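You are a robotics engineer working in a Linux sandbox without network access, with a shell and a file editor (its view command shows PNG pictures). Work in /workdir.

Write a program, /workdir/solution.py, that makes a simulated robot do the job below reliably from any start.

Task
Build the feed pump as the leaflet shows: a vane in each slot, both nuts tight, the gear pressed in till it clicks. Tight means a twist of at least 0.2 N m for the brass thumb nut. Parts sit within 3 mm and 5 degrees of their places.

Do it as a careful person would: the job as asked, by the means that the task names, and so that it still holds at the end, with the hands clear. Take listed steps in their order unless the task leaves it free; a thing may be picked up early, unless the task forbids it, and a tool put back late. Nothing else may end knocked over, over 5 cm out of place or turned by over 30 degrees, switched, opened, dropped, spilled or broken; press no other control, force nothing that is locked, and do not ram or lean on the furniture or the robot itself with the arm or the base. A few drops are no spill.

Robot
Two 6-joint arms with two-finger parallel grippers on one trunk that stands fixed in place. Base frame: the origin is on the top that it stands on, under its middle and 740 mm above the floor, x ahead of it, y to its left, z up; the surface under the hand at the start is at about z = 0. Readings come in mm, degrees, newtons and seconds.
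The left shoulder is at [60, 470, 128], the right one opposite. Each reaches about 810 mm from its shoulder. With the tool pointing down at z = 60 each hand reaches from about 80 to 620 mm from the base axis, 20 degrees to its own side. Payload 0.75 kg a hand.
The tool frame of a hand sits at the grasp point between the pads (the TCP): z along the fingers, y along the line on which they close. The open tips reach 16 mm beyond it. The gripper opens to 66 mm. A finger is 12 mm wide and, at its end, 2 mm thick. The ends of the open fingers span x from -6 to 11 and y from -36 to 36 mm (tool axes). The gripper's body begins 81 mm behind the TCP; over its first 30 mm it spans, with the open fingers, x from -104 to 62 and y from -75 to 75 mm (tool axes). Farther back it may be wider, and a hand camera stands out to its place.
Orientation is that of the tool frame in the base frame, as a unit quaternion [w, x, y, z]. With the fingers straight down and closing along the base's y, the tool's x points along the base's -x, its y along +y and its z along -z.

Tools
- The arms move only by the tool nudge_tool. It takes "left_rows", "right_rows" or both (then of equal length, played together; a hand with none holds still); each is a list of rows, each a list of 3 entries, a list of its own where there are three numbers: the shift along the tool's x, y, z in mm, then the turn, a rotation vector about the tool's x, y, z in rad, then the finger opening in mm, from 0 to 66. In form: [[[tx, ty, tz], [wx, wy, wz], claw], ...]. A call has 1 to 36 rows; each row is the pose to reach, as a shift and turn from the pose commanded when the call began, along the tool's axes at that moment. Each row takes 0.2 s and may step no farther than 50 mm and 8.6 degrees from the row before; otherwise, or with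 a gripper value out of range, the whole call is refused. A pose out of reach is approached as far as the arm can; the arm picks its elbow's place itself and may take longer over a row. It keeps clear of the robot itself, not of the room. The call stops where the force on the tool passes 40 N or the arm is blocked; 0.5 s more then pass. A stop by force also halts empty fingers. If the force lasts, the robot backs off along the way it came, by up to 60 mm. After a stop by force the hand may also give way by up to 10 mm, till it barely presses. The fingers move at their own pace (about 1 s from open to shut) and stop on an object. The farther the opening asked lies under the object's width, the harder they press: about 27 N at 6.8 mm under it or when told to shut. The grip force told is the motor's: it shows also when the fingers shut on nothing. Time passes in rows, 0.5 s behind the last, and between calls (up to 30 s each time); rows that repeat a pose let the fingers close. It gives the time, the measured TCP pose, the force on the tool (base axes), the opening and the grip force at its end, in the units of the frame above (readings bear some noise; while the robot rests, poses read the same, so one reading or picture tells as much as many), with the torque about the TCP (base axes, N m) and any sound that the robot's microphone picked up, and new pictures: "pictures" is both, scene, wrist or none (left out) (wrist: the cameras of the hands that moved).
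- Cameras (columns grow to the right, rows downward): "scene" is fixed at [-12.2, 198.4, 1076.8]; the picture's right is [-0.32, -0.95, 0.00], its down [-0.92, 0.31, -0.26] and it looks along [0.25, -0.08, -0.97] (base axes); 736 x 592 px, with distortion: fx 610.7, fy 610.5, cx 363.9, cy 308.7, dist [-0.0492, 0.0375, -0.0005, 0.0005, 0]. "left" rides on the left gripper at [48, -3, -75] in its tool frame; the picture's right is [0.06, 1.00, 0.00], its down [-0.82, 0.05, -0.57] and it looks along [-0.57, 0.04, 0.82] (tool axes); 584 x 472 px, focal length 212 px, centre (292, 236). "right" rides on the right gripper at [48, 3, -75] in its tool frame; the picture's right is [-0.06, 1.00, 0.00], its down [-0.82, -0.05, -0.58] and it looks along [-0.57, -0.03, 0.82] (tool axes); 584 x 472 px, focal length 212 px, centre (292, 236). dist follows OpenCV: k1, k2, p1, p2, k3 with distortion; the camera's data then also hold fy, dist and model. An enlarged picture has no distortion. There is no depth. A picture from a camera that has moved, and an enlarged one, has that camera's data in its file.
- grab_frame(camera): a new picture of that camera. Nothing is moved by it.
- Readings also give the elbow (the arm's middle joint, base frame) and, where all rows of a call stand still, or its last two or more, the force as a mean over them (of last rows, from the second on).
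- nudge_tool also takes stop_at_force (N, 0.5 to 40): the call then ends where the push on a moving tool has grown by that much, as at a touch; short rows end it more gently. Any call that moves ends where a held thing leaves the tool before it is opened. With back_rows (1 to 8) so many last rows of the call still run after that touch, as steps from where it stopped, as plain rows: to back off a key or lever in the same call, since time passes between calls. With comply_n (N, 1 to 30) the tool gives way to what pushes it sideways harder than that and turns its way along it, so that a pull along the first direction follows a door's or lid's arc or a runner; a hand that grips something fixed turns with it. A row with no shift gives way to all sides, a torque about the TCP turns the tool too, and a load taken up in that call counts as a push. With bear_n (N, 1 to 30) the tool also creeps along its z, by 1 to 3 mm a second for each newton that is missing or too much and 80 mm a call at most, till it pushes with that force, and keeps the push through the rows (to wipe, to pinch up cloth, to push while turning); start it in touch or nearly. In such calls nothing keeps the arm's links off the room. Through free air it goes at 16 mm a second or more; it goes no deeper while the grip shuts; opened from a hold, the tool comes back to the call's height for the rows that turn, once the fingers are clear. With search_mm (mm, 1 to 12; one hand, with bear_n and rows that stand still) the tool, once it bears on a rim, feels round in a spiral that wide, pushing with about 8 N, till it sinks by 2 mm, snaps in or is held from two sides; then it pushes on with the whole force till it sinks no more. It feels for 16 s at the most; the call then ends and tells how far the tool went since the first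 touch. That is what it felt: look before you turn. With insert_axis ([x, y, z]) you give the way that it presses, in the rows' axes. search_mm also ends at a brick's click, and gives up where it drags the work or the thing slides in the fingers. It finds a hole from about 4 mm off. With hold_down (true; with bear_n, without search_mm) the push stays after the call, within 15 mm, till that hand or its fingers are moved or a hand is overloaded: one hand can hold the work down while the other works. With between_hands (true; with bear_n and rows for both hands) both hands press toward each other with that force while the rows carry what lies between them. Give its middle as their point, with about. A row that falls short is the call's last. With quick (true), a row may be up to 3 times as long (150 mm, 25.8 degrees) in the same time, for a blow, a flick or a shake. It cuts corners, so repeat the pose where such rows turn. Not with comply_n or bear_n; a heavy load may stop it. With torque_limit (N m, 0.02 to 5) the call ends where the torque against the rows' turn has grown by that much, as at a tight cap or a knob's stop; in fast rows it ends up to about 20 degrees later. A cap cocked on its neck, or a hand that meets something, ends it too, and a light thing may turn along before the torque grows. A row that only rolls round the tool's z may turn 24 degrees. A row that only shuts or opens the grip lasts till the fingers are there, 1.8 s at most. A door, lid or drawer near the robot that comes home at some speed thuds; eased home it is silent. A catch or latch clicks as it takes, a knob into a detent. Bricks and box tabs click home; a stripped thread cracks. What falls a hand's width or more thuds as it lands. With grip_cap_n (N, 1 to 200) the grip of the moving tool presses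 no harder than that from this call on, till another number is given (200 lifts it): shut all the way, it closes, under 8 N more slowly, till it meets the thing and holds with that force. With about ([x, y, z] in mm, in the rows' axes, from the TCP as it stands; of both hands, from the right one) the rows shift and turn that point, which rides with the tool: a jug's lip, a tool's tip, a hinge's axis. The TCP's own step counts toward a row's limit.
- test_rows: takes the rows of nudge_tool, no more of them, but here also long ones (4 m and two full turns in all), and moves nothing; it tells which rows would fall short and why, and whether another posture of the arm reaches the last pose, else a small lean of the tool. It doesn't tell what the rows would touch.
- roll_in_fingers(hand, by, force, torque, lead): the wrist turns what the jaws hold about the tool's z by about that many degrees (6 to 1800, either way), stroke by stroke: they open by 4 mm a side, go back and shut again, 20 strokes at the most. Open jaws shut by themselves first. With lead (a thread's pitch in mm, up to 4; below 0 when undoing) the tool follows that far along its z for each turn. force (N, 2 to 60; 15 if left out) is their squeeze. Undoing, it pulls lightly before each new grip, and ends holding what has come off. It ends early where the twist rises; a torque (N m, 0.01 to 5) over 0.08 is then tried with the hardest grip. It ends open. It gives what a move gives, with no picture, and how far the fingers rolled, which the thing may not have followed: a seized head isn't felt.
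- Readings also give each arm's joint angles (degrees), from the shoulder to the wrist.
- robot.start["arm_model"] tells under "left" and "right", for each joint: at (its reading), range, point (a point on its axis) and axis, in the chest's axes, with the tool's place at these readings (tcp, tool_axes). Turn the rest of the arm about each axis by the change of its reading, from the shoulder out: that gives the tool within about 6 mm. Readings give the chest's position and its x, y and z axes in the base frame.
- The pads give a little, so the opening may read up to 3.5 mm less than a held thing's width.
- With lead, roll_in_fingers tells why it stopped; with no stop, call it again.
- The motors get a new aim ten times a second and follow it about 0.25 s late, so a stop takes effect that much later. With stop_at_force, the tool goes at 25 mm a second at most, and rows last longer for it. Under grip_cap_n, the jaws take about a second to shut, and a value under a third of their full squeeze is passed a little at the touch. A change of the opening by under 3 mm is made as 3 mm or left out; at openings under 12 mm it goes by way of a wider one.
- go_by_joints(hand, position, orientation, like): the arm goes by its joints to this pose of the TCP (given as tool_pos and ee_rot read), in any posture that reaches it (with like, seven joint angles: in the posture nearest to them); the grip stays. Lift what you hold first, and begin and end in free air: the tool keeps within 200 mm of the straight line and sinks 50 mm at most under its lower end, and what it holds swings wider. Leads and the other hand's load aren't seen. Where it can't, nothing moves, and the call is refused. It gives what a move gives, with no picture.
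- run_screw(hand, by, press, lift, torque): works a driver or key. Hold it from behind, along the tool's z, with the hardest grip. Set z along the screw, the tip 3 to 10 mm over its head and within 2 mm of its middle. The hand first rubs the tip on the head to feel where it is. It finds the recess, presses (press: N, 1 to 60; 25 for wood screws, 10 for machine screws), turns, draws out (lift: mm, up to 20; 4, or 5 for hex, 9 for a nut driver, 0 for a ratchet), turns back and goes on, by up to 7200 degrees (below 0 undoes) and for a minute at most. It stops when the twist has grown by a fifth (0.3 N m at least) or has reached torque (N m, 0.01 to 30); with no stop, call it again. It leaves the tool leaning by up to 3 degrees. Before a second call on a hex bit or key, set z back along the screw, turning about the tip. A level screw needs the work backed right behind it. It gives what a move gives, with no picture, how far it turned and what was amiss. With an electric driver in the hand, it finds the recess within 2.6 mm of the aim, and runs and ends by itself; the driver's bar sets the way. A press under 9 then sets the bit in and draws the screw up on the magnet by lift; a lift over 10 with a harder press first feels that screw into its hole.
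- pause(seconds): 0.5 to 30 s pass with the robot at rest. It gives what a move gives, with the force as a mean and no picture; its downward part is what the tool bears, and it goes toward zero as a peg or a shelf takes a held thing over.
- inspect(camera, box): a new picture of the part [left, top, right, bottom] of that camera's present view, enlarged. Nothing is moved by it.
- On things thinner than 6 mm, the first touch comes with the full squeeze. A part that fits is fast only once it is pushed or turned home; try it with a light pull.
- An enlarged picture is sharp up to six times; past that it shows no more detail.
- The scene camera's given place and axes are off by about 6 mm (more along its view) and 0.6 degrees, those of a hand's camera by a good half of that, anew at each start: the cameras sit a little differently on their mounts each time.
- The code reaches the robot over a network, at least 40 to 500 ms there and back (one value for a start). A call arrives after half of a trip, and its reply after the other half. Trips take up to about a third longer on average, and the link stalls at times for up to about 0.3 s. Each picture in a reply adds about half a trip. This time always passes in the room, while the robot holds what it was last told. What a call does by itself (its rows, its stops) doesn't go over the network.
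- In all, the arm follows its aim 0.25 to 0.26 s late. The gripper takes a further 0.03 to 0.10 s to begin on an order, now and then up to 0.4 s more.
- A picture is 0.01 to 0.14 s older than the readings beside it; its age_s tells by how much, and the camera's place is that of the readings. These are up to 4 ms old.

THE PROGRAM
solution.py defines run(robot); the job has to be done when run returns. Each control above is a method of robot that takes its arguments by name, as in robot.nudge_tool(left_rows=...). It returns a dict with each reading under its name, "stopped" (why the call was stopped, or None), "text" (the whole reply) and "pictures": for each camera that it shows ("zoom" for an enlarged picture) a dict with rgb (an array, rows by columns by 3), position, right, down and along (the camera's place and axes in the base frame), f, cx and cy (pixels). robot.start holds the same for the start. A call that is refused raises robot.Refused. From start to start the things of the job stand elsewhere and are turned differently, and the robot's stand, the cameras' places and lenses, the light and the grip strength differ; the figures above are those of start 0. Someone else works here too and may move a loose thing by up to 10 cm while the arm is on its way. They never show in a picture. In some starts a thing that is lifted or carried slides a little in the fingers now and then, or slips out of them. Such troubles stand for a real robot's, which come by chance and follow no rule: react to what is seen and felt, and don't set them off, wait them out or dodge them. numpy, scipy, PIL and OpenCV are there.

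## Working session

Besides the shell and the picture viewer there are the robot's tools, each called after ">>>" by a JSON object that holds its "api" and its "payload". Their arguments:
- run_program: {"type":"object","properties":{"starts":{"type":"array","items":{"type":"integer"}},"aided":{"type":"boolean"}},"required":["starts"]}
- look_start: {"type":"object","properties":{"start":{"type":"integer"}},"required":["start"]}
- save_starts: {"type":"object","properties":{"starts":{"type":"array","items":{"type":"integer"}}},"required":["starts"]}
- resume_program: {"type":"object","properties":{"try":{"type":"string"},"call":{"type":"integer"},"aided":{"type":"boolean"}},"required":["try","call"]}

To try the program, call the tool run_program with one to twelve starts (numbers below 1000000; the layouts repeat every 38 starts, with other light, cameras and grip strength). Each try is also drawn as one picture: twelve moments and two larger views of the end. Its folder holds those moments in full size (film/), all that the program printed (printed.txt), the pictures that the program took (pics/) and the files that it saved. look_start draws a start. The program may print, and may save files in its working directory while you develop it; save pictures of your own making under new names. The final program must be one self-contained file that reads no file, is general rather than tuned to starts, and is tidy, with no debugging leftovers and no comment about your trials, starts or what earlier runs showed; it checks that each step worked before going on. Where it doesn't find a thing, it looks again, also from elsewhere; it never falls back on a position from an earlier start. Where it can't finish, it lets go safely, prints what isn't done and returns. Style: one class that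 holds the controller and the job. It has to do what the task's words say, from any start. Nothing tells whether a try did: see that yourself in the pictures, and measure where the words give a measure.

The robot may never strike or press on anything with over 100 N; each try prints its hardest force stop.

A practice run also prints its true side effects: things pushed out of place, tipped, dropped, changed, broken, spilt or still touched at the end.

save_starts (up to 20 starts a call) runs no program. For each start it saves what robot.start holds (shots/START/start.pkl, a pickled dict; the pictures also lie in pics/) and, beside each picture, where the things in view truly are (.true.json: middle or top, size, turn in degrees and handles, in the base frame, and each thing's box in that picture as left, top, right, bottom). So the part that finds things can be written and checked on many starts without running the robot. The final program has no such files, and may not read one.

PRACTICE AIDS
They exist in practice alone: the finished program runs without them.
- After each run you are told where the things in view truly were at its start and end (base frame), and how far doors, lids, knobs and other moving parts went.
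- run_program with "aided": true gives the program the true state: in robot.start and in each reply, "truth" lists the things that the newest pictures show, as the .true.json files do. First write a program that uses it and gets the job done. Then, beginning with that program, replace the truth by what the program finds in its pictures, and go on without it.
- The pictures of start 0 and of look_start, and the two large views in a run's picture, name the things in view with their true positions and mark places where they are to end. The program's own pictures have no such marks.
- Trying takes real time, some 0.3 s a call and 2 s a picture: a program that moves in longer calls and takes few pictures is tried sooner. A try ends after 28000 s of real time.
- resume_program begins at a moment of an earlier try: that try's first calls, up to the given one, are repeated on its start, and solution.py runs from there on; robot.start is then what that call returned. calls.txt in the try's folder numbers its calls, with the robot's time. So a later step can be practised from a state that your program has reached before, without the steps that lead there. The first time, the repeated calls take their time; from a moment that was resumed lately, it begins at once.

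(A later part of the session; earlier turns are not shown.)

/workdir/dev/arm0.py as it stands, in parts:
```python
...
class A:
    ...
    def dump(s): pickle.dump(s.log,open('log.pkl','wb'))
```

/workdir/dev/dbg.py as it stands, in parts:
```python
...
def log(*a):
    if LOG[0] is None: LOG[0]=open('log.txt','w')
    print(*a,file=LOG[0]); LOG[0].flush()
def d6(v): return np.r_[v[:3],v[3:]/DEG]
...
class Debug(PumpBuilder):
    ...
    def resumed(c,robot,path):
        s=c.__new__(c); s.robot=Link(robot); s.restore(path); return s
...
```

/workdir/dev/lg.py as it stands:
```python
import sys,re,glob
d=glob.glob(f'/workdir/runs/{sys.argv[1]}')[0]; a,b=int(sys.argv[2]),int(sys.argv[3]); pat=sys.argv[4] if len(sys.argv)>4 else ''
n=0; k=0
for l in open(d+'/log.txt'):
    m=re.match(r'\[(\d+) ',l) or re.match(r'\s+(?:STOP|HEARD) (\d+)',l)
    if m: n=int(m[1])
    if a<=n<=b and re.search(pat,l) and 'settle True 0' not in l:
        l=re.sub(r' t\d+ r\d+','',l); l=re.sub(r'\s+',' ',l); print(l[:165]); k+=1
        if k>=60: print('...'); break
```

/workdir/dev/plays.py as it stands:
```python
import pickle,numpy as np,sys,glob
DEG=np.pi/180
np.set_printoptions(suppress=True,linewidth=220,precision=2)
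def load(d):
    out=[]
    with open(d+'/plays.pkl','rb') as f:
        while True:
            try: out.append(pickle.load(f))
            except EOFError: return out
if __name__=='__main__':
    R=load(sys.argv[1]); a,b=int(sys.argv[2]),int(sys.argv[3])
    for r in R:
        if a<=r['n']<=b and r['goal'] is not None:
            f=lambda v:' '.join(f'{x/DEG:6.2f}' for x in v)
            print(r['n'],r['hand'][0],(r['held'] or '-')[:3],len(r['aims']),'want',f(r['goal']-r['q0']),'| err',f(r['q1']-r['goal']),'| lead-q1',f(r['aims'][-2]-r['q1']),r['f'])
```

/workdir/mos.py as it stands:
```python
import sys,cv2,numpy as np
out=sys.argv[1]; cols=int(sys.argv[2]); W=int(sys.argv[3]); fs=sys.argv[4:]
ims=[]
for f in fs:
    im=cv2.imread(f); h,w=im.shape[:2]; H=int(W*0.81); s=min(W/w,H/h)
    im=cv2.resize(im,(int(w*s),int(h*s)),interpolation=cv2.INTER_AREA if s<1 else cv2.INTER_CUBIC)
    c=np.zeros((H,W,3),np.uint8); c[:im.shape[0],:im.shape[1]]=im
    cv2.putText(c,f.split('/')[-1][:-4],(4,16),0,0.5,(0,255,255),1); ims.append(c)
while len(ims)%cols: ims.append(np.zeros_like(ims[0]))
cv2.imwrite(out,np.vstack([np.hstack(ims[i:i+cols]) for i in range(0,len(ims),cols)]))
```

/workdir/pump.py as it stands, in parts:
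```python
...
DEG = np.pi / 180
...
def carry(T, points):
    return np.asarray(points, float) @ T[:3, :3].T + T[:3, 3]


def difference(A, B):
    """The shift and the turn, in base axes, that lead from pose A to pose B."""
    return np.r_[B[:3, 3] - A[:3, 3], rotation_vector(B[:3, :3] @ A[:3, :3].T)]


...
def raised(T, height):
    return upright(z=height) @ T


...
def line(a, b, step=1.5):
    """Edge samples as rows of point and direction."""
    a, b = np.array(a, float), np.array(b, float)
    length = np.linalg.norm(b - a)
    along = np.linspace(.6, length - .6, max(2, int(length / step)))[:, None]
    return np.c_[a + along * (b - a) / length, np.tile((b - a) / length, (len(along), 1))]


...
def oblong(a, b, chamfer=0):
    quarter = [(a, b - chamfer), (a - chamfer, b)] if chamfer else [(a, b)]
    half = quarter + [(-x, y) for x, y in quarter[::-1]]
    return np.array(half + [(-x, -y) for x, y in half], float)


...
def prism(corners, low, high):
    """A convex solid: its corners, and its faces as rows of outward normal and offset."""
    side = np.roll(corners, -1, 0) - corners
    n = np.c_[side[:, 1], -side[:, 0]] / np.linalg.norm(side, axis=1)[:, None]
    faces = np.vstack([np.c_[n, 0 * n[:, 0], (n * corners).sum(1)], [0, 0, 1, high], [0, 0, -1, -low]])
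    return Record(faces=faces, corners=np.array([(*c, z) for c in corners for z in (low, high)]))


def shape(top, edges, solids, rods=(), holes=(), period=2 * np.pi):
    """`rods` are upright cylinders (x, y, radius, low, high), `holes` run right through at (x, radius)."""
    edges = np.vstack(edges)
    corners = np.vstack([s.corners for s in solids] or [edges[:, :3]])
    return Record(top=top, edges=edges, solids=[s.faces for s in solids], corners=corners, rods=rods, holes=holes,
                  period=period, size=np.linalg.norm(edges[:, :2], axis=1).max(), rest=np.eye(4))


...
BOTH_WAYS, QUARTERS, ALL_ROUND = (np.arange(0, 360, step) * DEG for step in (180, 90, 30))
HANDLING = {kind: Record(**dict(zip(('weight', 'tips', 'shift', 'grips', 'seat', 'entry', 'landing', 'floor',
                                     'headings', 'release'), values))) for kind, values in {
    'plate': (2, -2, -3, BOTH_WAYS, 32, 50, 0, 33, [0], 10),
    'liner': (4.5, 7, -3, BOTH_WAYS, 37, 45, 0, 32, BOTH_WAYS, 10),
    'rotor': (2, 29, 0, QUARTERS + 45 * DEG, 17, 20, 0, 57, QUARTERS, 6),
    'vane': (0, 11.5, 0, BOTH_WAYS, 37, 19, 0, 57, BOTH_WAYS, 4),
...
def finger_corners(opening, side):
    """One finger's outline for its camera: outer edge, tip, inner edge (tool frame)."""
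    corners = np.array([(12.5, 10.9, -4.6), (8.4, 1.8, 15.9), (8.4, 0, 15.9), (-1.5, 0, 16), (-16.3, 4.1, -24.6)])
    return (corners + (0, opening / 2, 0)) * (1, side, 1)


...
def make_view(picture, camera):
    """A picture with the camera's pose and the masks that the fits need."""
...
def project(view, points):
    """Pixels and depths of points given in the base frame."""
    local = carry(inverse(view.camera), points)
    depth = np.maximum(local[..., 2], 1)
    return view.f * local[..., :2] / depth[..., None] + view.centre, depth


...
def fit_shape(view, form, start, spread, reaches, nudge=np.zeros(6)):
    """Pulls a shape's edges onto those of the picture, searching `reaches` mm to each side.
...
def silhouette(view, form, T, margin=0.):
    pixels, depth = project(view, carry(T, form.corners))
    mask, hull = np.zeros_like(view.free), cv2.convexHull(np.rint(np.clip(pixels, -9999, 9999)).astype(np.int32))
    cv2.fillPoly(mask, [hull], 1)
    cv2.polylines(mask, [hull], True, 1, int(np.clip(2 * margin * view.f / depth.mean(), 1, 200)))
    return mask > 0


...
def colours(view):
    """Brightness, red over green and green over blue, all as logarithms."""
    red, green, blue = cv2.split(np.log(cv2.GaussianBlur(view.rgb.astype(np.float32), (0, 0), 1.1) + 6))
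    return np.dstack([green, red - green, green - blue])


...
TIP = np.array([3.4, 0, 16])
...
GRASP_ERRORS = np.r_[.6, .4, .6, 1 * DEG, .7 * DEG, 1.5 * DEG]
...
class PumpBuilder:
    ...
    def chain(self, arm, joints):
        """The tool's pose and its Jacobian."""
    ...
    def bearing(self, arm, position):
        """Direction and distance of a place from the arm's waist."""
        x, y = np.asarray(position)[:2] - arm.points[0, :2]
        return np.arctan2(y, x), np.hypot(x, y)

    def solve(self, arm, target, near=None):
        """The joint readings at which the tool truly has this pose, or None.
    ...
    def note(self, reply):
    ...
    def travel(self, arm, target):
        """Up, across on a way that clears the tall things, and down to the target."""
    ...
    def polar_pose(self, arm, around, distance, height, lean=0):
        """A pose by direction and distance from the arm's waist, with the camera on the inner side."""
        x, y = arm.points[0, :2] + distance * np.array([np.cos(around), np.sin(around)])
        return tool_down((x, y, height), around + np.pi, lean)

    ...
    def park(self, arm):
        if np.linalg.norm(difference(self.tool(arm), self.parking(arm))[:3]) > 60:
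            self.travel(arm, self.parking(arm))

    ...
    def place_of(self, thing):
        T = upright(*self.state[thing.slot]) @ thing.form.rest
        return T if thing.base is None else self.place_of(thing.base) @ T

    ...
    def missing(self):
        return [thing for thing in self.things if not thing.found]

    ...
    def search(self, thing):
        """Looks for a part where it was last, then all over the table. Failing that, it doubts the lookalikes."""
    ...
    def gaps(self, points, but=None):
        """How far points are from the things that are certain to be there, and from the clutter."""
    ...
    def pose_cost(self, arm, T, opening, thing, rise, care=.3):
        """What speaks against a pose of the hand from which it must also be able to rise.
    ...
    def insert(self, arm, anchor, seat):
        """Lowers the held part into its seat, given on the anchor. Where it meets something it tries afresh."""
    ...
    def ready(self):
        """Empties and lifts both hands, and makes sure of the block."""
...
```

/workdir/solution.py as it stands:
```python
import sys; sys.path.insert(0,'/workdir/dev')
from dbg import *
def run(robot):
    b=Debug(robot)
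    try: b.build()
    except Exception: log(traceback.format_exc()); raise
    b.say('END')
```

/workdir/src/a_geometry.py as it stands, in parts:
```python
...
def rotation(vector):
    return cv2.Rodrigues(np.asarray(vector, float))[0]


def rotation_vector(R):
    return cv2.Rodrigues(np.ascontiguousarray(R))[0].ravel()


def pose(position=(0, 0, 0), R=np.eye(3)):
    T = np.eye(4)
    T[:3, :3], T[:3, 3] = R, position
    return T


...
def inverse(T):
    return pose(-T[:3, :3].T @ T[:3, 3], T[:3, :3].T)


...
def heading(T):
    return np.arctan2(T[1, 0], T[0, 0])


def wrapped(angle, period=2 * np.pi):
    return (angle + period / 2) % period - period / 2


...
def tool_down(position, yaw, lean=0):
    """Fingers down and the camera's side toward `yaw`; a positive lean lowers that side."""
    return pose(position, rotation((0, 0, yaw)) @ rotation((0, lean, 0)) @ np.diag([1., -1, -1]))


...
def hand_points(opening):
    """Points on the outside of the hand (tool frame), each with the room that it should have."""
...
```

View /tmp/m.png

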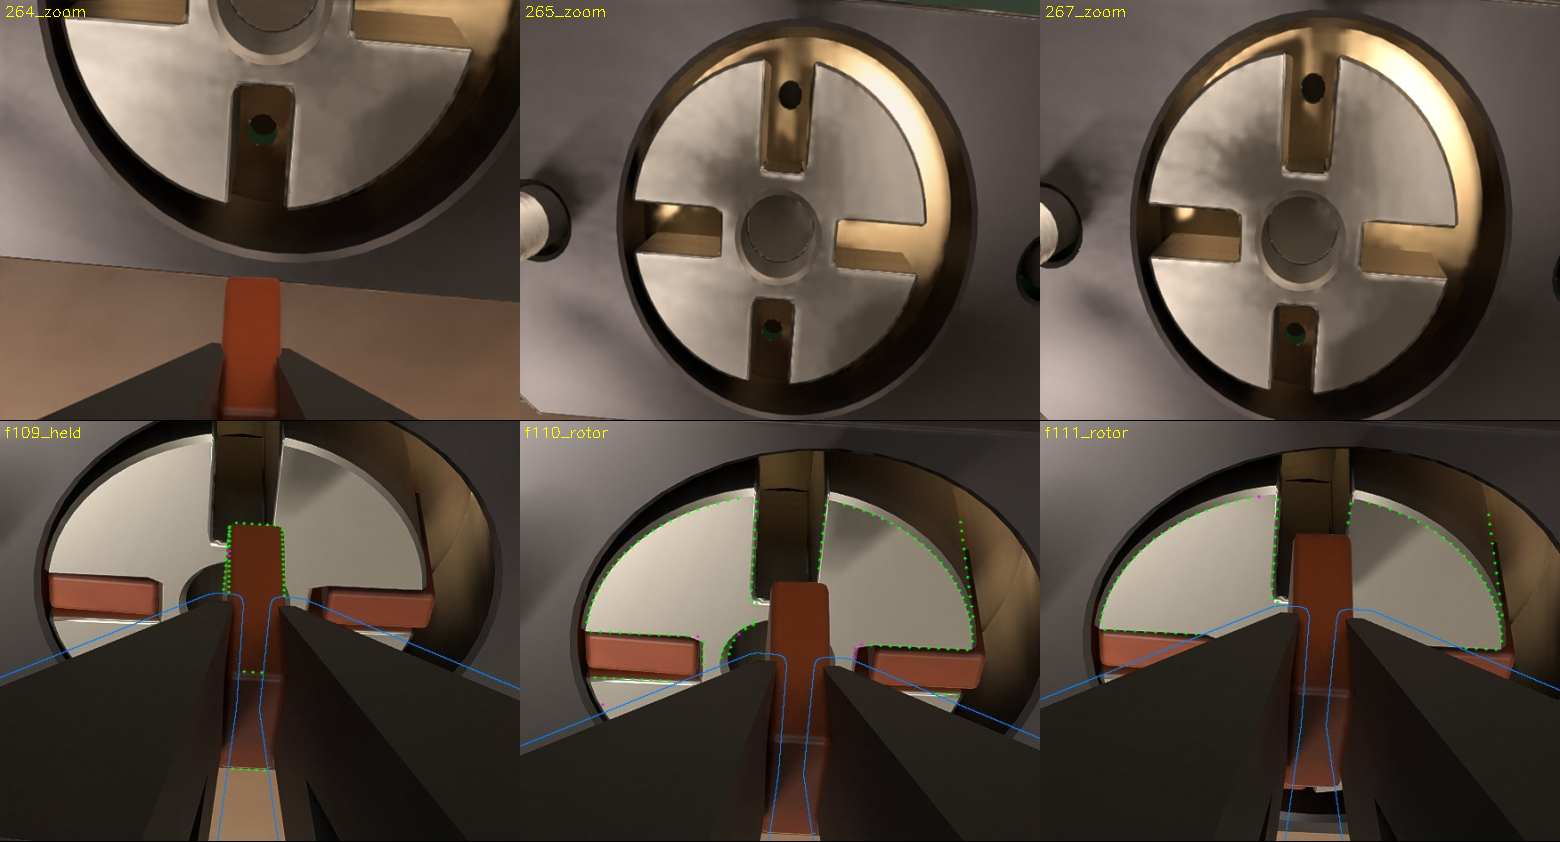

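```bash
cd /workdir && cat > /tmp/red.py <<'E'
import glob,re,cv2,numpy as np,sys
sys.path.insert(0,'/workdir')
from pump import *
out=[]
for d in sorted(glob.glob('runs/03[2-6]*')):
    try: L=open(d+'/log.txt').read().split('\n')
    except: continue
    nums=[int(re.search(r'#(\d+)',l)[1]) for l in L if 'held vane' in l and '#' in l and 'w 10' not in l and 'w 11' not in l]
    if len(nums)<2: continue
    f=glob.glob(f'{d}/f{nums[-1]:03d}_*')[0]
    im=cv2.imread(f)[...,::-1]
    c=colours(Record(rgb=im)); r=c[...,1]-.5*c[...,2]
    m=np.clip((r+.1)/.8,0,1); col=cv2.applyColorMap((m*255).astype(np.uint8),cv2.COLORMAP_JET)
    both=np.hstack([im[...,::-1][:,90:490],col[:,90:490]]); cv2.putText(both,d[-7:],(5,30),0,1,(0,255,255),2)
    out.append(cv2.resize(both,(400,236)))
out=out[-20:]; out+= [out[0]*0]*(-len(out)%4)
cv2.imwrite('/tmp/m.png',np.vstack([np.hstack(out[i:i+4]) for i in range(0,len(out),4)])); print(len(out))
E
python /tmp/red.py
```

```text
20
```

View /tmp/m.png

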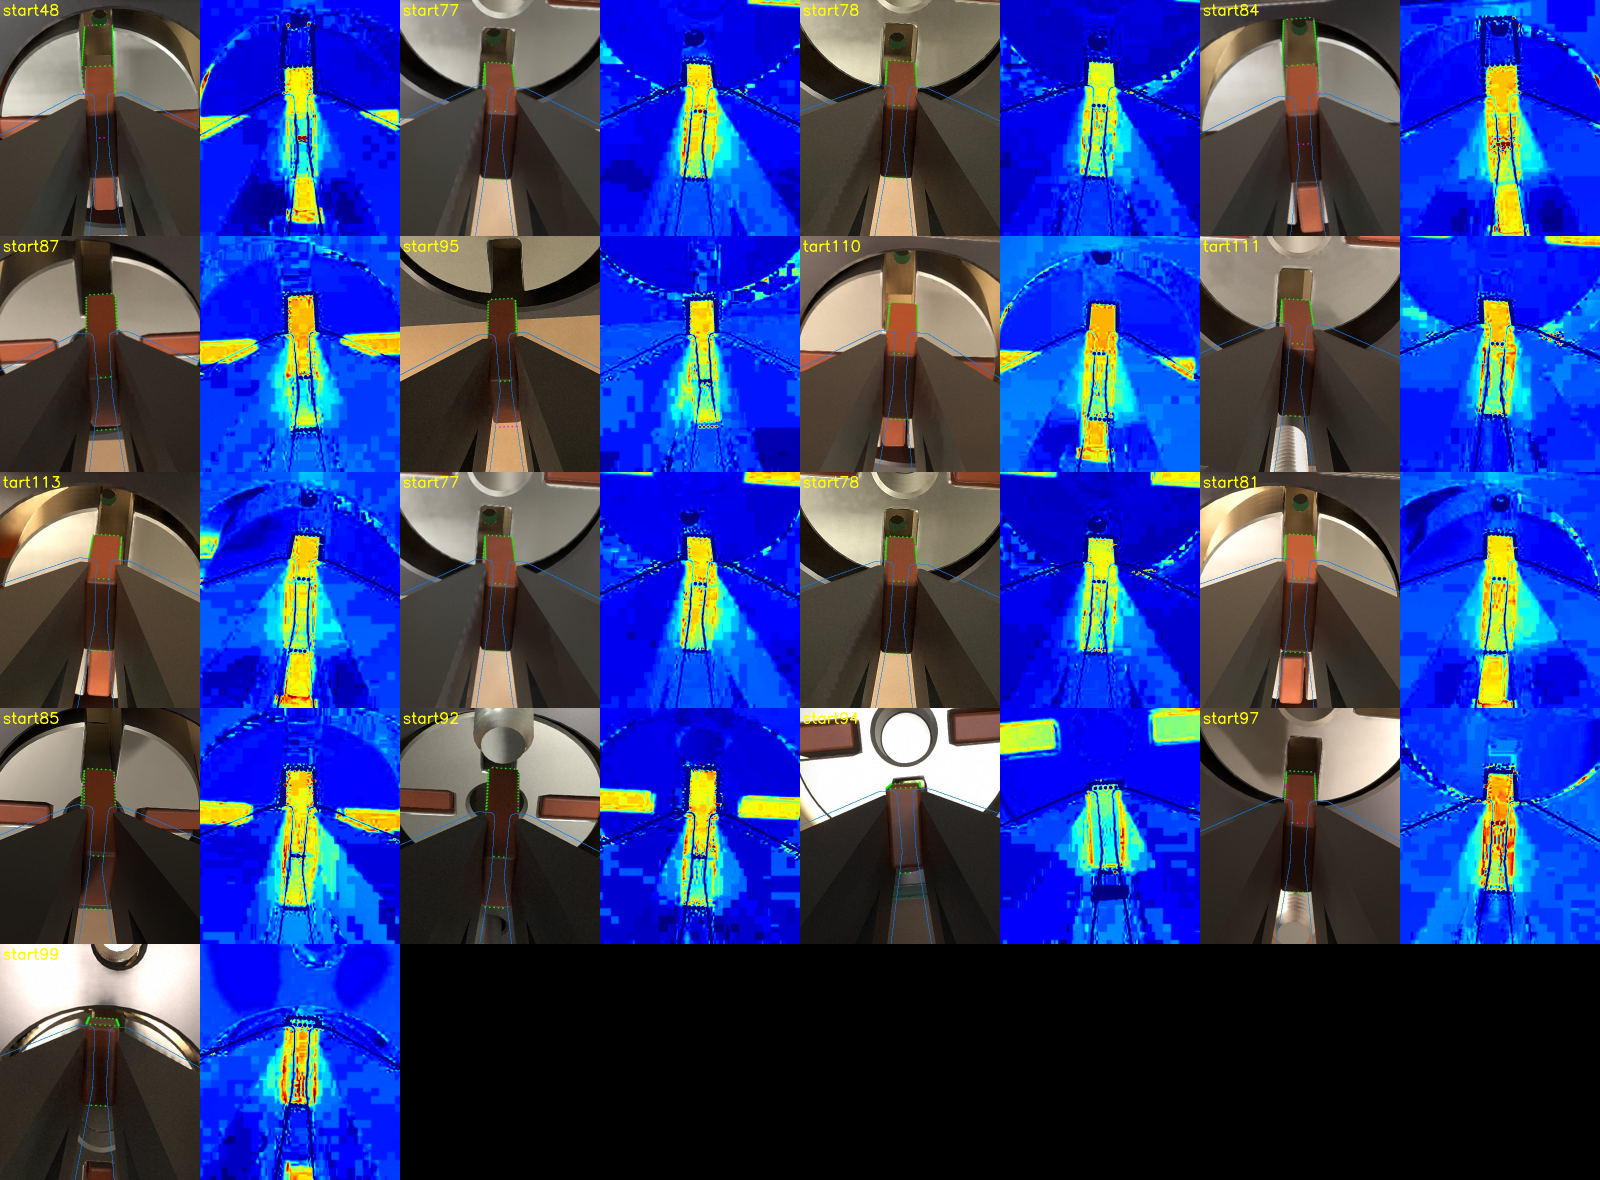

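```bash
cd /workdir && cat > dev/mk_held.py <<'E'
# collects held-part pictures with the believed pose, for offline tests
import glob,re,json,pickle,sys,os
sys.path.insert(0,'/workdir/dev')
from dbg import *
out=[]
for d in sorted(glob.glob('/workdir/runs/03[2-6]*')):
    if not os.path.exists(d+'/log.txt'): continue
    cps=sorted(glob.glob(d+'/cp_*.pkl'))
    if not cps: continue
    arms={a.hand:a for a in pickle.load(open(cps[0],'rb'))[3]['arms']}
    pics=sorted(glob.glob(d+'/pics/*_zoom.png')); small=np.array([cv2.resize(cv2.imread(p),(40,32),interpolation=cv2.INTER_AREA) for p in pics],float)
    plan=None
    for l in open(d+'/log.txt'):
        m=re.search(r'PLAN (\S+) (\w+) .* lean (\S+) open (\d+) .*?(direct|spot)',l)
        if m: plan=m
        m=re.search(r'held (\w+) \w+ #(\d+) .* w (\S+)',l)
        if m and plan[1]==m[1] and not (m[1]=='vane' and float(m[3])>6):
            o=cv2.resize(cv2.imread(glob.glob(f'{d}/f{int(m[2]):03d}_*')[0]),(40,32),interpolation=cv2.INTER_AREA)
            e=np.abs(small-o).mean((1,2,3)); k=e.argmin()
            if e[k]>3: continue
            j=json.load(open(pics[k][:-3]+'json')); cam=pose(j['position'],np.array([j['right'],j['down'],j['along']]).T)
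            cam[:3,:3]=rotation(rotation_vector(cam[:3,:3]))
            h=HANDLING[m[1]]; lean=float(plan[3])*DEG
            grips=[inverse(tool_down((0,0,h.tips),yaw,lean)@pose((h.shift,0,0)-TIP)) for yaw in h.grips[:2 if m[1] in('plate','cover') else 1]]
            out.append(dict(run=os.path.basename(d),n=int(m[2]),kind=m[1],png=pics[k],j=j,cam=cam,mount=arms[plan[2]].mount,grips=grips,w=float(m[3]),lean=lean/DEG,direct=plan[5]=='direct'))
pickle.dump(out,open('/tmp/held.pkl','wb')); print(len(out),Counter(o['kind'] for o in out))
E
cd /tmp && python /workdir/dev/mk_held.py
```

```text
255 Counter({'vane': 122, 'nut': 49, 'rotor': 21, 'plate': 18, 'liner': 17, 'gear': 15, 'cover': 13})
```

```bash
cd /workdir && cat > dev/t_held.py <<'E'
import sys; sys.path.insert(0,'/workdir/dev')
from dbg import *
import pump
D=pickle.load(open('/tmp/held.pkl','rb'))
def mkview(o,margin=80):
    pic=dict(o['j'],rgb=cv2.imread(o['png'])[...,::-1]); view=make_view(pic,o['cam']); T=o['cam']@inverse(o['mount'])
    for side in (-1,1):
        corners=project(view,carry(T,finger_corners(o['w'],side)))[0]
        ends=[corners[k]+40*(corners[k]-corners[near]) for k,near in ((4,3),(0,1))]
        wedge=np.rint(np.vstack([corners,ends])).astype(np.int32)
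        cv2.fillPoly(view.free,[wedge],0); cv2.polylines(view.free,[wedge],True,0,int(4+view.f/margin))
    return view,T
def redness(view):
    c=colours(view); return c[...,1]-.5*c[...,2]
def vane_shape(step):
    o=oblong(5.85,2.35)
    e=[line([*a,z],[*b,z],.7 if abs(a[0]-b[0])>1 else step) for z in (0,18.9) for a,b in zip(o,np.roll(o,-1,0))]+[line([*c,0],[*c,18.9],.7) for c in o]
    return shape(18.9,e,[prism(o,0,18.9)],period=np.pi)
def fit_slid(view,form,kind,T,held,pen=.01,bias=.04):
    axes=np.kron(np.eye(2),T[:3,:3]); out=[]
    for drop in (0,2,3.5,5,6.5,8):
        err=GRASP_ERRORS if not drop or kind=='vane' else np.r_[1,.4,1,DEG,2*DEG,1.5*DEG]
        spread=axes@np.diag(err**2)@axes.T
        start=raised(held,-drop); fit=fit_shape(view,form,start,spread,(1.5,.8,.5)); step=difference(start,fit.pose)
        cover=1
        if kind=='vane':
            m=silhouette(view,form,fit.pose)&(view.free>0); cover=min(1,(redness(view)[m]>.17).mean()/.9) if m.any() else 0
        out.append((fit.score*cover-pen*step@np.linalg.solve(spread,step)-bias*(drop>0),drop,fit))
    return max(out,key=lambda x:x[0]),out
if __name__=='__main__':
  for step,pen in ((.7,.01),(.2,.01),(.2,.003)):
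    form=vane_shape(step); res={0:[],3:[],5.5:[]}; bad=[]
    for o in D:
        if o['kind']!='vane': continue
        view,T=mkview(o)
        for s in res:
            (m,drop,fit),all_=fit_slid(view,form,'vane',T,raised(T@o['grips'][0],s),pen)
            e=d6(difference(o['grips'][0],inverse(T)@fit.pose)); res[s].append(np.r_[e,fit.score])
            if s==0 and (abs(e[2])>1.6 or abs(e[0])>1.6): bad.append((o['run'][-7:],o['n'],round(o['lean']),e[[0,2,4]].round(1).tolist()))
    print('step',step,'pen',pen)
    for s,r in res.items():
        r=np.array(r); print(' slid',s,'median',np.median(r,0),'sd',r.std(0),'bad',((np.abs(r[:,2])>2)|(np.abs(r[:,0])>2)).sum(),'of',len(r))
    print(bad[:14])
E
cd /tmp && time python /workdir/dev/t_held.py
```

```text
step 0.7 pen 0.01
 slid 0 median [-0.06 -0.01  0.03  0.05 -0.09  0.06  0.78] sd [0.64 0.13 1.11 0.33 0.25 0.34 0.13] bad 14 of 122
 slid 3 median [ 0.43  0.01 -0.9   0.03 -0.05  0.02  0.82] sd [0.57 0.15 1.89 0.32 0.24 0.33 0.13] bad 62 of 122
 slid 5.5 median [ 0.36  0.   -0.52  0.03 -0.1   0.04  0.83] sd [0.65 0.15 2.09 0.31 0.23 0.27 0.13] bad 40 of 122
[('start48', 95, 0, [-0.1, 1.9, 0.2]), ('start87', 94, 20, [0.5, 1.7, 0.0]), ('start78', 101, -20, [-1.2, 4.5, 0.0]), ('start94', 118, -20, [-0.5, 1.8, -0.3]), ('start94', 121, -20, [-0.4, 1.8, -0.2]), ('start97', 111, 20, [1.3, 3.2, -0.2]), ('start97', 114, 20, [1.4, 2.9, -0.1]), ('start97', 117, 20, [1.5, 2.9, 0.5]), ('start97', 120, 20, [1.5, 2.9, 0.5]), ('start97', 123, 20, [1.5, 2.9, 0.5]), ('start97', 126, 20, [0.6, 5.9, 0.1]), ('start97', 129, 20, [1.3, 4.5, 0.1]), ('start97', 132, 20, [1.7, 3.2, -0.1]), ('start99', 145, 0, [1.0, 2.1, -0.1])]
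step 0.2 pen 0.01
 slid 0 median [-0.24  0.    0.52  0.02  0.    0.06  0.81] sd [0.81 0.12 1.18 0.3  0.56 0.33 0.12] bad 22 of 122
 slid 3 median [-0.02  0.    0.6   0.03  0.01  0.06  0.84] sd [0.86 0.14 1.95 0.3  0.49 0.31 0.13] bad 47 of 122
 slid 5.5 median [-0.04  0.    0.76  0.01  0.01  0.02  0.85] sd [0.9  0.16 2.29 0.27 0.5  0.25 0.13] bad 42 of 122
[('start48', 83, 0, [-0.5, 1.7, 0.3]), ('start48', 95, 0, [-0.2, 2.2, 0.6]), ('start48', 102, 0, [-0.8, 2.2, -0.3]), ('start77', 88, 0, [-1.2, 3.1, 0.6]), ('start78', 72, -20, [-2.0, 4.5, -0.6]), ('start87', 94, 20, [0.3, 2.0, 0.3]), ('start95', 72, 0, [-0.5, 2.1, -0.3]), ('start95', 86, 10, [1.0, 2.0, 0.8]), ('tart110', 94, 20, [-0.3, 2.3, 0.6]), ('tart110', 116, 0, [-0.9, 1.9, 0.3]), ('tart113', 86, 20, [-0.3, 1.9, -0.4]), ('tart113', 107, 0, [-1.1, 1.9, -0.1]), ('tart113', 122, 0, [-1.3, 2.8, 0.5]), ('tart113', 158, 0, [-1.0, 1.7, -0.4])]
step 0.2 pen 0.003
 slid 0 median [-0.24  0.    0.52  0.02  0.03  0.05  0.81] sd [0.82 0.12 1.21 0.3  0.57 0.32 0.12] bad 23 of 122
 slid 3 median [-0.02  0.    0.59  0.03  0.08  0.06  0.84] sd [0.91 0.14 2.02 0.3  0.5  0.29 0.13] bad 52 of 122
 slid 5.5 median [-0.06  0.01  0.77  0.01  0.    0.03  0.85] sd [0.95 0.15 2.32 0.27 0.56 0.26 0.13] bad 43 of 122
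[('start48', 83, 0, [-0.5, 1.7, 0.3]), ('start48', 95, 0, [-0.2, 2.2, 0.6]), ('start48', 102, 0, [-0.8, 2.2, -0.3]), ('start77', 88, 0, [-1.2, 3.1, 0.6]), ('start78', 72, -20, [-2.0, 4.5, -0.6]), ('start87', 94, 20, [0.3, 2.0, 0.3]), ('start95', 72, 0, [-0.5, 2.1, -0.3]), ('start95', 86, 10, [1.0, 2.0, 0.8]), ('tart110', 94, 20, [-0.3, 2.3, 0.6]), ('tart110', 116, 0, [-0.9, 1.9, 0.3]), ('tart113', 86, 20, [-0.3, 1.9, -0.4]), ('tart113', 107, 0, [-1.1, 1.9, -0.1]), ('tart113', 122, 0, [-1.3, 2.8, 0.5]), ('tart113', 158, 0, [-1.0, 1.7, -0.4])]
real	1m19.046s
user	1m17.384s
sys	0m0.172s
```

```bash
cd /workdir && python dev/lg.py 036_start77 252 298; echo; python dev/lg.py 036_start78 300 339; python mos.py /tmp/m.png 3 520 $(ls runs/036_start77/f*_vane.jpg | tail -26 | head -3) $(ls runs/036_start78/f*_vane.jpg | tail -24 | head -3)
```

```text
[255] sight l liner True #114 score 0.67 seen 0.82 inn [-0.56 0.23 -0.12 -0.33 1.59 -0.05] at [ 0.4 0.4 36.9 179.7] 
[255] sight l block True #115 score 0.61 seen 0.77 inn [ 0.04 -0.33 -0.31 -0.2 -0.03 -0.01] at [290. 98. -0. -90.7] 
[256] seated vane True 
[256] CHECKPOINT 08 
[256] STEP fit_part vane 
[256] PLAN vane left cost 8.4 pick 3.4 lean -35 open 28 from [36. 55. 0.] ('spot', array([186., 16., 0.]), np.float64(1.0)) 2.6s 
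[258] sight l vane True #116 score 0.88 seen 1.00 inn [-0.42 -0.31 -1.02 -0.12 0.94 0.98] at [ 36.5 55. 0. 151.7] 
[260] sight l vane True #117 score 0.86 seen 1.00 inn [-0.37 -0.23 -1.18 0.16 0.99 -0.49] at [ 36.8 55. -0. 151.6] 
[272] settle False 12 [ 0.27 1.73 -15.97] -> [ -2.07 2.76 -12.36 1.58 0.84 0.01] 
[273] TROUBLE RuntimeError('the fingers did not get hold of the vane') 
[273] CHECKPOINT 09 
[276] STEP fit_part vane 
[279] finds l #118 ['vane 0.79 a0.98', 'vane~1 0.44 a0.85'] 
[280] ident vane -> vane #119 ['vane 0.75', 'vane 0.22', 'vane 0.06', 'vane~0 0.34', 'vane~0 0.37', 'vane~0 0.04', 'vane~1 0.08', 'vane~1 0.12', 'vane~1 0.10'] seen 
[280] enter vane True new [ 0. 0. -2.38 1.51 0.62 -0.01] 
[281] ident vane -> vane #120 ['vane 0.77', 'vane 0.25', 'vane 0.08', 'vane~0 0.35', 'vane~0 0.21', 'vane~0 0.05', 'vane~1 0.12', 'vane~1 0.07', 'vane~1 0.09'] seen 
[281] enter vane True old [-0.14 0.05 -3.58 1.43 0.77 1.2 ] 
[281] PLAN vane left cost 9.4 pick 4.9 lean 35 open 28 from [37. 54. -0.] ('spot', array([174., 40., 0.]), np.float64(1.0)) 3.4s 
[283] sight l vane True #121 score 0.88 seen 1.00 inn [ 0.22 1.6 2.72 0.52 -0.3 -0.23] at [ 37. 54.3 0. 151.2] 
[285] sight l vane True #122 score 0.92 seen 1.00 inn [ 0.21 1.32 1.42 0.2 -0.18 0.58] at [ 36.9 54.7 0.1 151.5] 
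[297] settle False 12 [ -0. 1.13 -13.05] -> [ 0.02 3.88 -12. 1.98 0.03 0.08] 
[298] TROUBLE RuntimeError('the fingers did not get hold of the vane') 
[298] CHECKPOINT 10 

[304] sight l liner True #132 score 0.78 seen 0.80 inn [-0.23 -0.04 -0.21 -0. 0.52 -0.03] at [ -0. 0.8 37.1 180. ] 
[304] sight l block True #133 score 0.66 seen 0.76 inn [ 0.3 -0.15 -0.2 -0.01 -0.18 0.01] at [254.8 113.4 0. -92.7] 
[305] seated vane True 
[305] CHECKPOINT 09 
[305] STEP fit_part vane 
[305] PLAN vane~1 right cost 44.0 pick 20.0 lean -38 open 20 from [ 286. -224. 2.] ('spot', array([126., -44., 19.]), np.float64(-1.0)) 7.7s 
[308] sight r vane~1 True #134 score 0.88 seen 1.00 inn [ 1.04 -1.33 -2.91 -0.21 2.59 -0.16] at [ 277.2 -222.8 -0. 166.3] 
[310] sight r vane~1 True #135 score 0.91 seen 1.00 inn [-0.14 0.13 -0.49 -0.85 -0.89 0.22] at [ 277. -222.6 -0. 166.3] 
[319] settle False 9 [-2.01 -0.91 -9.5 ] -> [-2.06 -1.58 -9.45 -1. 0.81 -0.21] 
[320] TROUBLE RuntimeError('the fingers did not get hold of the vane') 
[320] CHECKPOINT 10 
[323] STEP fit_part vane 
[325] finds r #136 ['vane~1 0.74 a0.45'] 
[326] ident vane -> vane~1 #137 ['vane 0.22', 'vane 0.20', 'vane 0.29', 'vane~0 0.37', 'vane~0 0.32', 'vane~0 0.00', 'vane~1 0.84', 'vane~1 0.28', 'vane~1 0.23'] see
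[326] enter vane True new [-0.01 0.14 -4.7 -3.43 -0.26 -0.03] 
[326] PLAN vane~1 right cost 51.9 pick 7.1 lean 14 open 20 from [ 286. -225. 2.] ('spot', array([146., 23., 2.]), np.float64(0.0)) 8.9s 
[328] sight r vane~1 False #138 score 0.45 seen 1.00 inn None at [ 276.7 -223.3 -0. 166.9] 
[329] sight r vane~1 False #139 score 0.44 seen 1.00 inn None at [ 276.7 -223.3 -0. 166.9] 
[329] TROUBLE RuntimeError('the vane is not where it was') 
[329] CHECKPOINT 11 
[331] STEP fit_part vane 
[333] finds r #140 ['vane~1 0.73 a0.46'] 
[334] ident vane -> vane~1 #141 ['vane 0.24', 'vane 0.22', 'vane 0.27', 'vane~0 0.39', 'vane~0 0.30', 'vane~0 0.00', 'vane~1 0.82', 'vane~1 0.26', 'vane~1 0.24'] see
[334] enter vane True new [ 0.11 0.12 -3.15 -2.92 2.94 0.07] 
[334] PLAN vane~1 right cost 51.9 pick 7.1 lean 14 open 20 from [ 286. -225. 2.] ('spot', array([146., 23., 2.]), np.float64(0.0)) 7.7s 
[336] sight r vane~1 True #142 score 0.53 seen 1.00 inn [-2.27 0.94 -1.2 -0.61 -0.19 -0.06] at [ 275.5 -222.6 -0. 166.8] 
[338] sight r vane~1 False #143 score 0.16 seen 1.00 inn None at [ 275.5 -222.6 -0. 166.8] 
[339] sight r vane~1 False #144 score 0.16 seen 1.00 inn None at [ 275.5 -222.6 -0. 166.8] 
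[339] TROUBLE RuntimeError('the vane is not where it was') 
[339] CHECKPOINT 12 
```

```bash
cd /workdir && python mos.py /tmp/m.png 4 400 runs/036_start77/f116_* runs/036_start77/f117_* runs/036_start77/f121_* runs/036_start77/f122_* runs/036_start78/f134_* runs/036_start78/f135_* runs/036_start78/f138_* runs/036_start78/f143_* runs/036_start78/f136_* runs/036_start78/f137_* runs/036_start77/pics/000_scene.png runs/036_start78/pics/000_scene.png; python dev/plays.py runs/036_start77 259 272 | cut -c1-200 | head -16
```

```text
261 l - 6 want   0.00   1.99   1.18   5.34  -2.05  -5.32 | err   0.00  -1.79  -1.16  -3.42   1.75   3.21 | lead-q1   0.03   1.68   1.26   3.67  -2.05  -3.52 [0.2, -0.8, 1.5]
263 l - 6 want   0.03   1.90   1.12   4.24  -1.78  -3.78 | err  -0.01  -1.88  -1.13  -2.90   1.70   2.32 | lead-q1   0.09   1.87   1.31   3.23  -2.09  -2.71 [0.5, -1.0, 1.5]
265 l - 6 want  -0.02   1.95   1.13   3.20  -1.66  -2.39 | err  -0.02  -1.91  -0.99  -2.98   1.18   2.17 | lead-q1  -0.07   1.98   1.25   3.39  -1.65  -2.64 [1.0, -0.6, 0.8]
267 l - 6 want  -0.02   2.02   0.96   3.32  -0.84  -2.28 | err   0.04  -1.98  -0.68  -2.98   0.54   2.18 | lead-q1  -0.13   2.14   1.01   3.46  -1.09  -2.71 [-0.4, 0.8, 0.5]
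269 l - 6 want  -0.02   2.05   0.51   2.88  -0.56  -1.88 | err   0.03  -2.03  -0.29  -1.41   0.14   0.64 | lead-q1  -0.12   2.25   0.69   1.95  -0.76  -1.23 [0.1, -0.6, 0.8]
271 l - 6 want   0.02   2.16   0.08  -0.08   0.21   1.19 | err  -0.03  -2.11  -0.03  -0.91  -0.30   0.50 | lead-q1   0.11   2.40   0.44   1.32   0.03  -0.92 [0.5, -0.3, 0.3]
```

View /tmp/m.png

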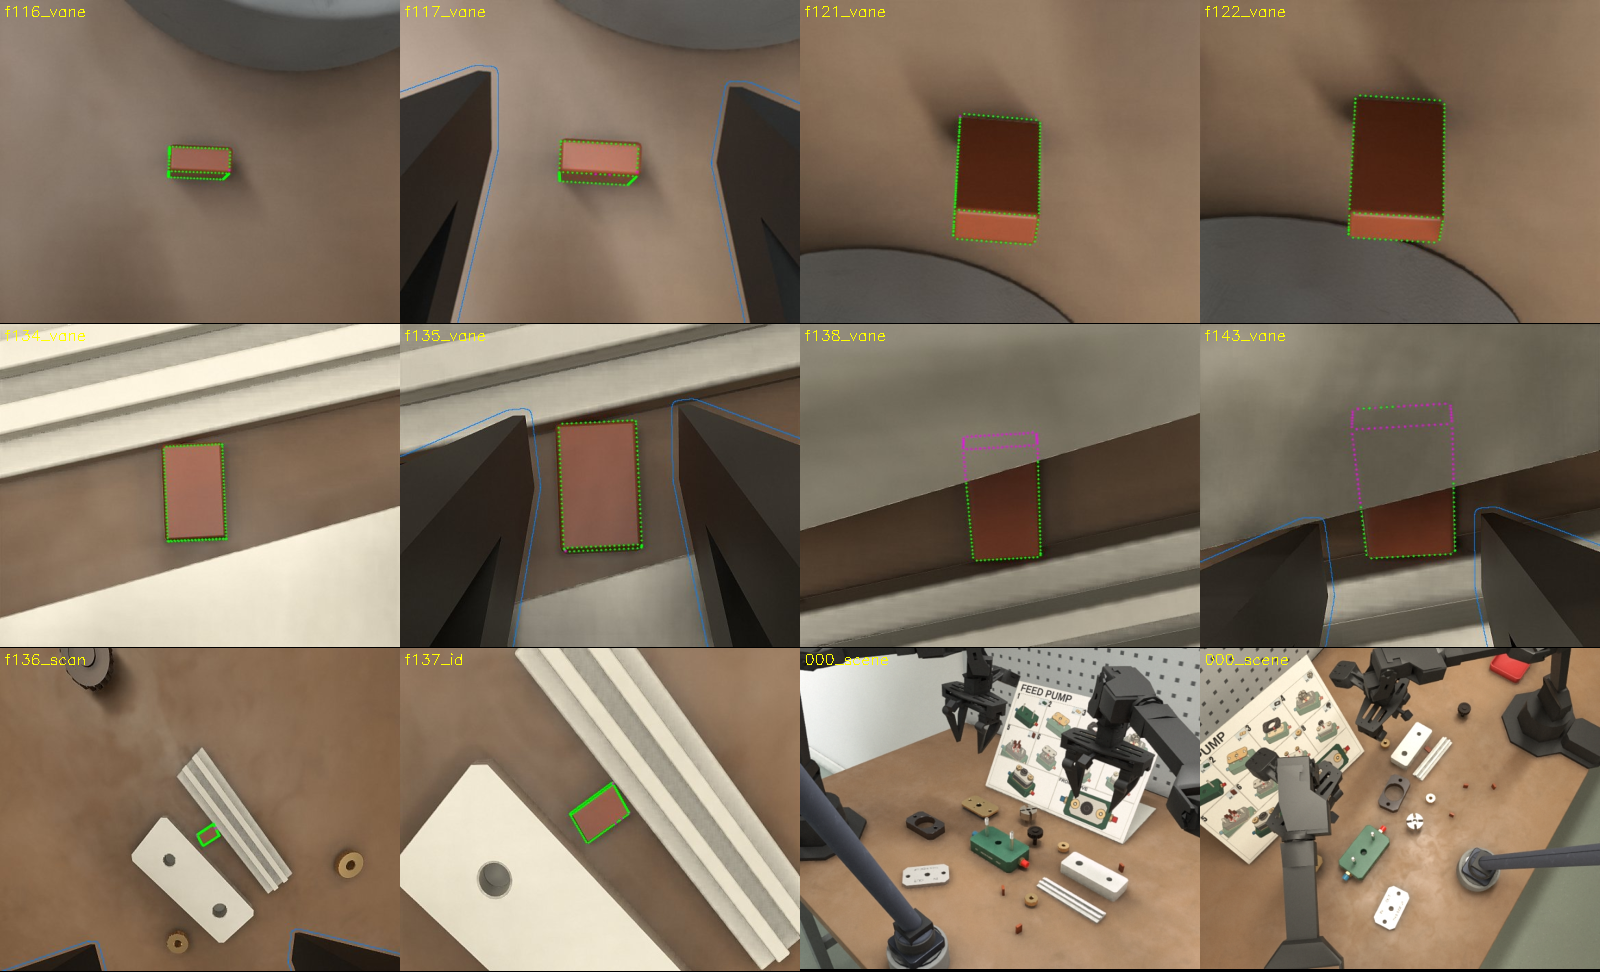

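```bash
cd /workdir && grep -l -i "short" runs/*/log.txt runs/*/printed.txt 2>/dev/null | head; ls dev; grep -h -i "short\|reach" runs/03[345]*/log.txt runs/03[345]*/printed.txt | cut -c1-330 | sort | uniq -c | sort -rn | head -8
```

```text
runs/035_start77/log.txt
runs/005_start1/printed.txt
__pycache__
an1.py
an2.py
an3.py
an4.py
arm0.py
build.sh
bundle.py
calfit.py
dbg.py
drv.py
edit.py
exp_dips.py
exp_full.py
exp_mast.py
exp_stack.py
exp_survey.py
exp_twist.py
fit0.py
kin.py
lg.py
mk_held.py
mock.py
mod0.py
plays.py
plot.py
replay.py
res.py
shapes.py
summ.py
sv.py
t_det.py
t_held.py
t_mask.py
t_plan.py
util.py
      1 {'stopped': None, 'text': "left hand would fall short: row 28, 29, 30 (row 28: the arm would meet the robot's body; short by 5.0 mm and 0.0 degrees; no clear posture reaches the last pose from here; it does with the tool turned by [-15.0, -1.0, 0.0] degrees about the base axes)", 'left hand would fall short': "row 28, 29, 30 (ro
      1 48 90 0 ["left hand would fall short: row 23, 24, 25, 26, 27, 28, 29, 30 (row 23: the arm would meet the robot's body; short by 8.0 mm and 0.0 degrees; no clear posture reaches the last pose from here)"] [79, 74, 69, 64, 59, 54, 49, 45, 40, 35, 30, 25, 20, 16, 11, 6, 2, -3, -7, -10, -10, -10, -10, -10, -11, -15, -20, -25, -29]
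      1 48 180 0 ["left hand would fall short: row 28, 29, 30 (row 28: the arm would meet the robot's body; short by 5.0 mm and 0.0 degrees; no clear posture reaches the last pose from here; it does with the tool turned by [-15.0, -1.0, 0.0] degrees about the base axes)"] [93, 88, 83, 78, 73, 68, 63, 58, 53, 48, 43, 38, 33, 28, 23, 18, 
      1 48 180 -38 ['every row is in reach'] [139, 141, 138, 133, 128, 123, 118, 113, 108, 103, 98, 93, 88, 83, 78, 74, 69, 64, 59, 54, 49, 44, 39, 34, 29, 24, 19, 14, 9]
      1 48 180 -20 ['every row is in reach'] [130, 125, 120, 115, 110, 105, 100, 95, 90, 85, 80, 75, 70, 65, 60, 55, 50, 45, 40, 35, 30, 25, 20, 15, 10, 5, 4, 0, -5]
      1 48 135 0 ["left hand would fall short: row 26, 27, 28, 29, 30 (row 26: the arm would meet the robot's body; short by 8.0 mm and 0.0 degrees; no clear posture reaches the last pose from here)"] [89, 84, 79, 75, 70, 65, 60, 56, 51, 47, 42, 37, 33, 29, 24, 20, 16, 12, 8, 5, 1, -2, -6, -10, -13, -17, -20, -23, -25]
      1 48 135 -30 ["left hand would fall short: row 28, 29, 30 (row 28: the arm would meet the robot's body; short by 4.0 mm and 0.0 degrees; no clear posture reaches the last pose from here)"] [133, 128, 123, 118, 113, 108, 103, 98, 93, 88, 83, 78, 73, 68, 63, 58, 53, 48, 43, 39, 34, 29, 24, 19, 14, 9, 4, -1, -6]
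      1 48 0 38 ['every row is in reach'] [127, 122, 117, 112, 107, 102, 97, 92, 87, 82, 77, 72, 67, 62, 57, 52, 47, 42, 37, 36, 36, 36, 36, 34, 29, 24, 19, 14, 9]
```

```bash
cd /workdir && cat dev/exp_mast.py; cut -c1-260 runs/035_start77/log.txt | grep -v "^{" | sed 's/left hand would fall short//; s/no clear posture reaches the last pose from here//' | tail -22; python - <<'E'
import pickle,sys,numpy as np
sys.path.insert(0,'/workdir'); from pump import *
np.set_printoptions(suppress=True,precision=1,linewidth=200)
f=open('/workdir/runs/036_start77/plays.pkl','rb'); R=[]
try:
    while 1: R.append(pickle.load(f))
except EOFError: pass
for r in R:
    if r['n'] in (258,259,261,271,283,284,286,296): print(r['n'],r['pos'],r['q1']/DEG,r['goal'] is not None and r['goal']/DEG)
E
```

```text
import sys; sys.path.insert(0,'/workdir/dev')
from dbg import *
def run(robot):
    b=Debug(robot); b.note(b.reply); arm=b.arms[0]
    T0=b.chain(arm,arm.joints)[0]
    first=True
    for z in (11.5,):
      for az in (48,):
        u=np.array([np.cos(az*DEG),np.sin(az*DEG),0])
        for rel,lean in ((180,0),(0,0),(90,0),(-90,0),(135,0),(180,-20),(180,-38),(0,20),(0,38),(135,-30)):
            rs=np.arange(200,55,-5); poses=[tool_down(u*200+(0,0,150),(az+rel)*DEG,lean*DEG)@pose(-TIP)]+[tool_down(u*r+(0,0,z),(az+rel)*DEG,lean*DEG)@pose(-TIP) for r in rs]
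            rows=[[(inverse(T0)@T)[:3,3].tolist(),rotation_vector((inverse(T0)@T)[:3,:3]).tolist(),21.] for T in poses]
            try: r=b.robot.test_rows(left_rows=rows); txt=r['text'].split('\n')[0:3]
            except b.robot.Refused as e: txt=repr(e)
            if first: log({k:v for k,v in r.items() if k!='pictures'}); first=False
            b.room=None; b.things=[]
            log(az,rel,lean,txt,[round(float(b.gaps(carry(T,hand_points(21)[:,:3]))[0].min())) for T in poses[1:]])
48 180 0 [": row 28, 29, 30 (row 28: the arm would meet the robot's body; short by 5.0 mm and 0.0 degrees; ; it does with the tool turned by [-15.0, -1.0, 0.0] degrees about the base axe
48 0 0 [": row 18, 19, 20, 21, 22, 23, 24, 25, 26, 27, 28, 29, 30 (row 18: the arm would meet the robot's body; short by 6.0 mm and 0.0 degrees; ; it does with the tool turned by [10.0, 
48 90 0 [": row 23, 24, 25, 26, 27, 28, 29, 30 (row 23: the arm would meet the robot's body; short by 8.0 mm and 0.0 degrees; )"] [79, 74, 69, 64, 59, 54, 49, 45, 40, 35, 30, 25, 20, 16,
48 -90 0 [': row 1, 2, 3, 4, 5, 6, 7, 8, 9, 10, 11, 12, 13, 14, 15, 16, 17, 18, 19, 20, 21, 22, 23, 24, 25, 26, 27, 28, 29, 30 (row 1: joint 6 at its end (1 is at the shoulder); short by 47.0 mm and 32.0 degrees; no clear posture reac
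48 135 0 [": row 26, 27, 28, 29, 30 (row 26: the arm would meet the robot's body; short by 8.0 mm and 0.0 degrees; )"] [89, 84, 79, 75, 70, 65, 60, 56, 51, 47, 42, 37, 33, 29, 24, 20, 16
48 180 -20 ['every row is in reach'] [130, 125, 120, 115, 110, 105, 100, 95, 90, 85, 80, 75, 70, 65, 60, 55, 50, 45, 40, 35, 30, 25, 20, 15, 10, 5, 4, 0, -5]
48 180 -38 ['every row is in reach'] [139, 141, 138, 133, 128, 123, 118, 113, 108, 103, 98, 93, 88, 83, 78, 74, 69, 64, 59, 54, 49, 44, 39, 34, 29, 24, 19, 14, 9]
48 0 20 [": row 29, 30 (row 29: the arm would meet the robot's body; short by 4.0 mm and 0.0 degrees; ; it does with the tool turned by [9.0, 10.0, -5.0] degrees about the base axes)"] [
48 0 38 ['every row is in reach'] [127, 122, 117, 112, 107, 102, 97, 92, 87, 82, 77, 72, 67, 62, 57, 52, 47, 42, 37, 36, 36, 36, 36, 34, 29, 24, 19, 14, 9]
48 135 -30 [": row 28, 29, 30 (row 28: the arm would meet the robot's body; short by 4.0 mm and 0.0 degrees; )"] [133, 128, 123, 118, 113, 108, 103, 98, 93, 88, 83, 78, 73, 68, 63, 58, 5
258 [48.9, 50.7, 60.5] [ 83.9   5.3 126.7  49.2  21.6 106.4] [ 84.    7.3 127.9  54.4  19.5 101.1]
261 [48.6, 49.6, 59.8] [ 83.9   5.6 126.8  50.7  21.3 104.6] [ 83.9   7.3 127.9  54.1  19.5 101.4]
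271 [51.5, 50.5, 56.5] [ 83.9   5.6 127.7  53.   19.4 102.1] [ 83.9   7.7 127.8  53.9  19.7 101.6]
283 [46.2, 46.0, 63.9] [ 84.4   5.6 125.3  46.6  22.2 -70.4] [ 84.3   7.5 126.2  51.1  20.6 -75.3]
286 [46.7, 45.3, 63.4] [ 84.4   5.7 125.6  48.   21.5 -71.9] [ 84.4   7.2 126.4  50.7  20.3 -74.7]
296 [46.8, 44.5, 62.3] [ 84.5   5.7 126.4  51.9  20.2 -76. ] [ 84.5   7.5 126.6  51.1  20.2 -75. ]
```

```bash
cd /workdir && cat > dev/exp_mast.py <<'E'
import sys; sys.path.insert(0,'/workdir/dev')
from dbg import *
import re
def run(robot):
    b=Debug.resumed(robot,'/workdir/runs/036_start77/cp_10.pkl'); b.note(robot.start)
    for a in b.arms: a.in_step=False; a.failures=[]
    b.ready(); v=b.missing()[0]; b.search(v); b.costs={}
    T=b.place_of(v); log('vane',T[:3,3],heading(T)/DEG)
    for arm in b.arms:
        b.travel(arm,b.polar_pose(arm,b.bearing(arm,(150,100 if arm.hand=='left' else -100))[0],350,200))
        for yaw in heading(T)+QUARTERS:
            for lean in (-45,-35,-20,-10,0,10,20,35,45):
              for tips in (11.5,):
                tool=tool_down(carry(T,(0,0,tips)),yaw,lean*DEG)@pose(-TIP)
                js=[b.solve(arm,raised(tool,h)) for h in (70,45,30,17,8,0)]
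                if any(j is None for j in js): continue
                back=inverse(b.chain(arm,arm.aim)[0]); st=[back@b.chain(arm,j)[0] for j in js]
                rows=[[S[:3,3].tolist(),rotation_vector(S[:3,:3]).tolist(),21.] for S in st]
                try: txt=b.robot.test_rows(**{arm.hand+'_rows':rows})['text'].split('\n')[0]
                except b.robot.Refused as e: txt=repr(e)
                txt=re.sub(r'\w+ hand would fall short: |no clear posture reaches the last pose from here|the arm would | and 0.0 degrees','',txt)
                g=b.gaps(carry(tool,hand_points(21)[:,:3]),v)[0].min()
                if 'body' not in txt or g>-8: log(arm.hand[0],round(wrapped(yaw)/DEG),lean,f'cost {b.pose_cost(arm,tool,21,v,25):.1f} gap {g:.0f}',(js[-1]/DEG).round(),txt[:90])
        b.park(arm)
E
cp dev/exp_mast.py solution.py
```

```text
(no output)
```

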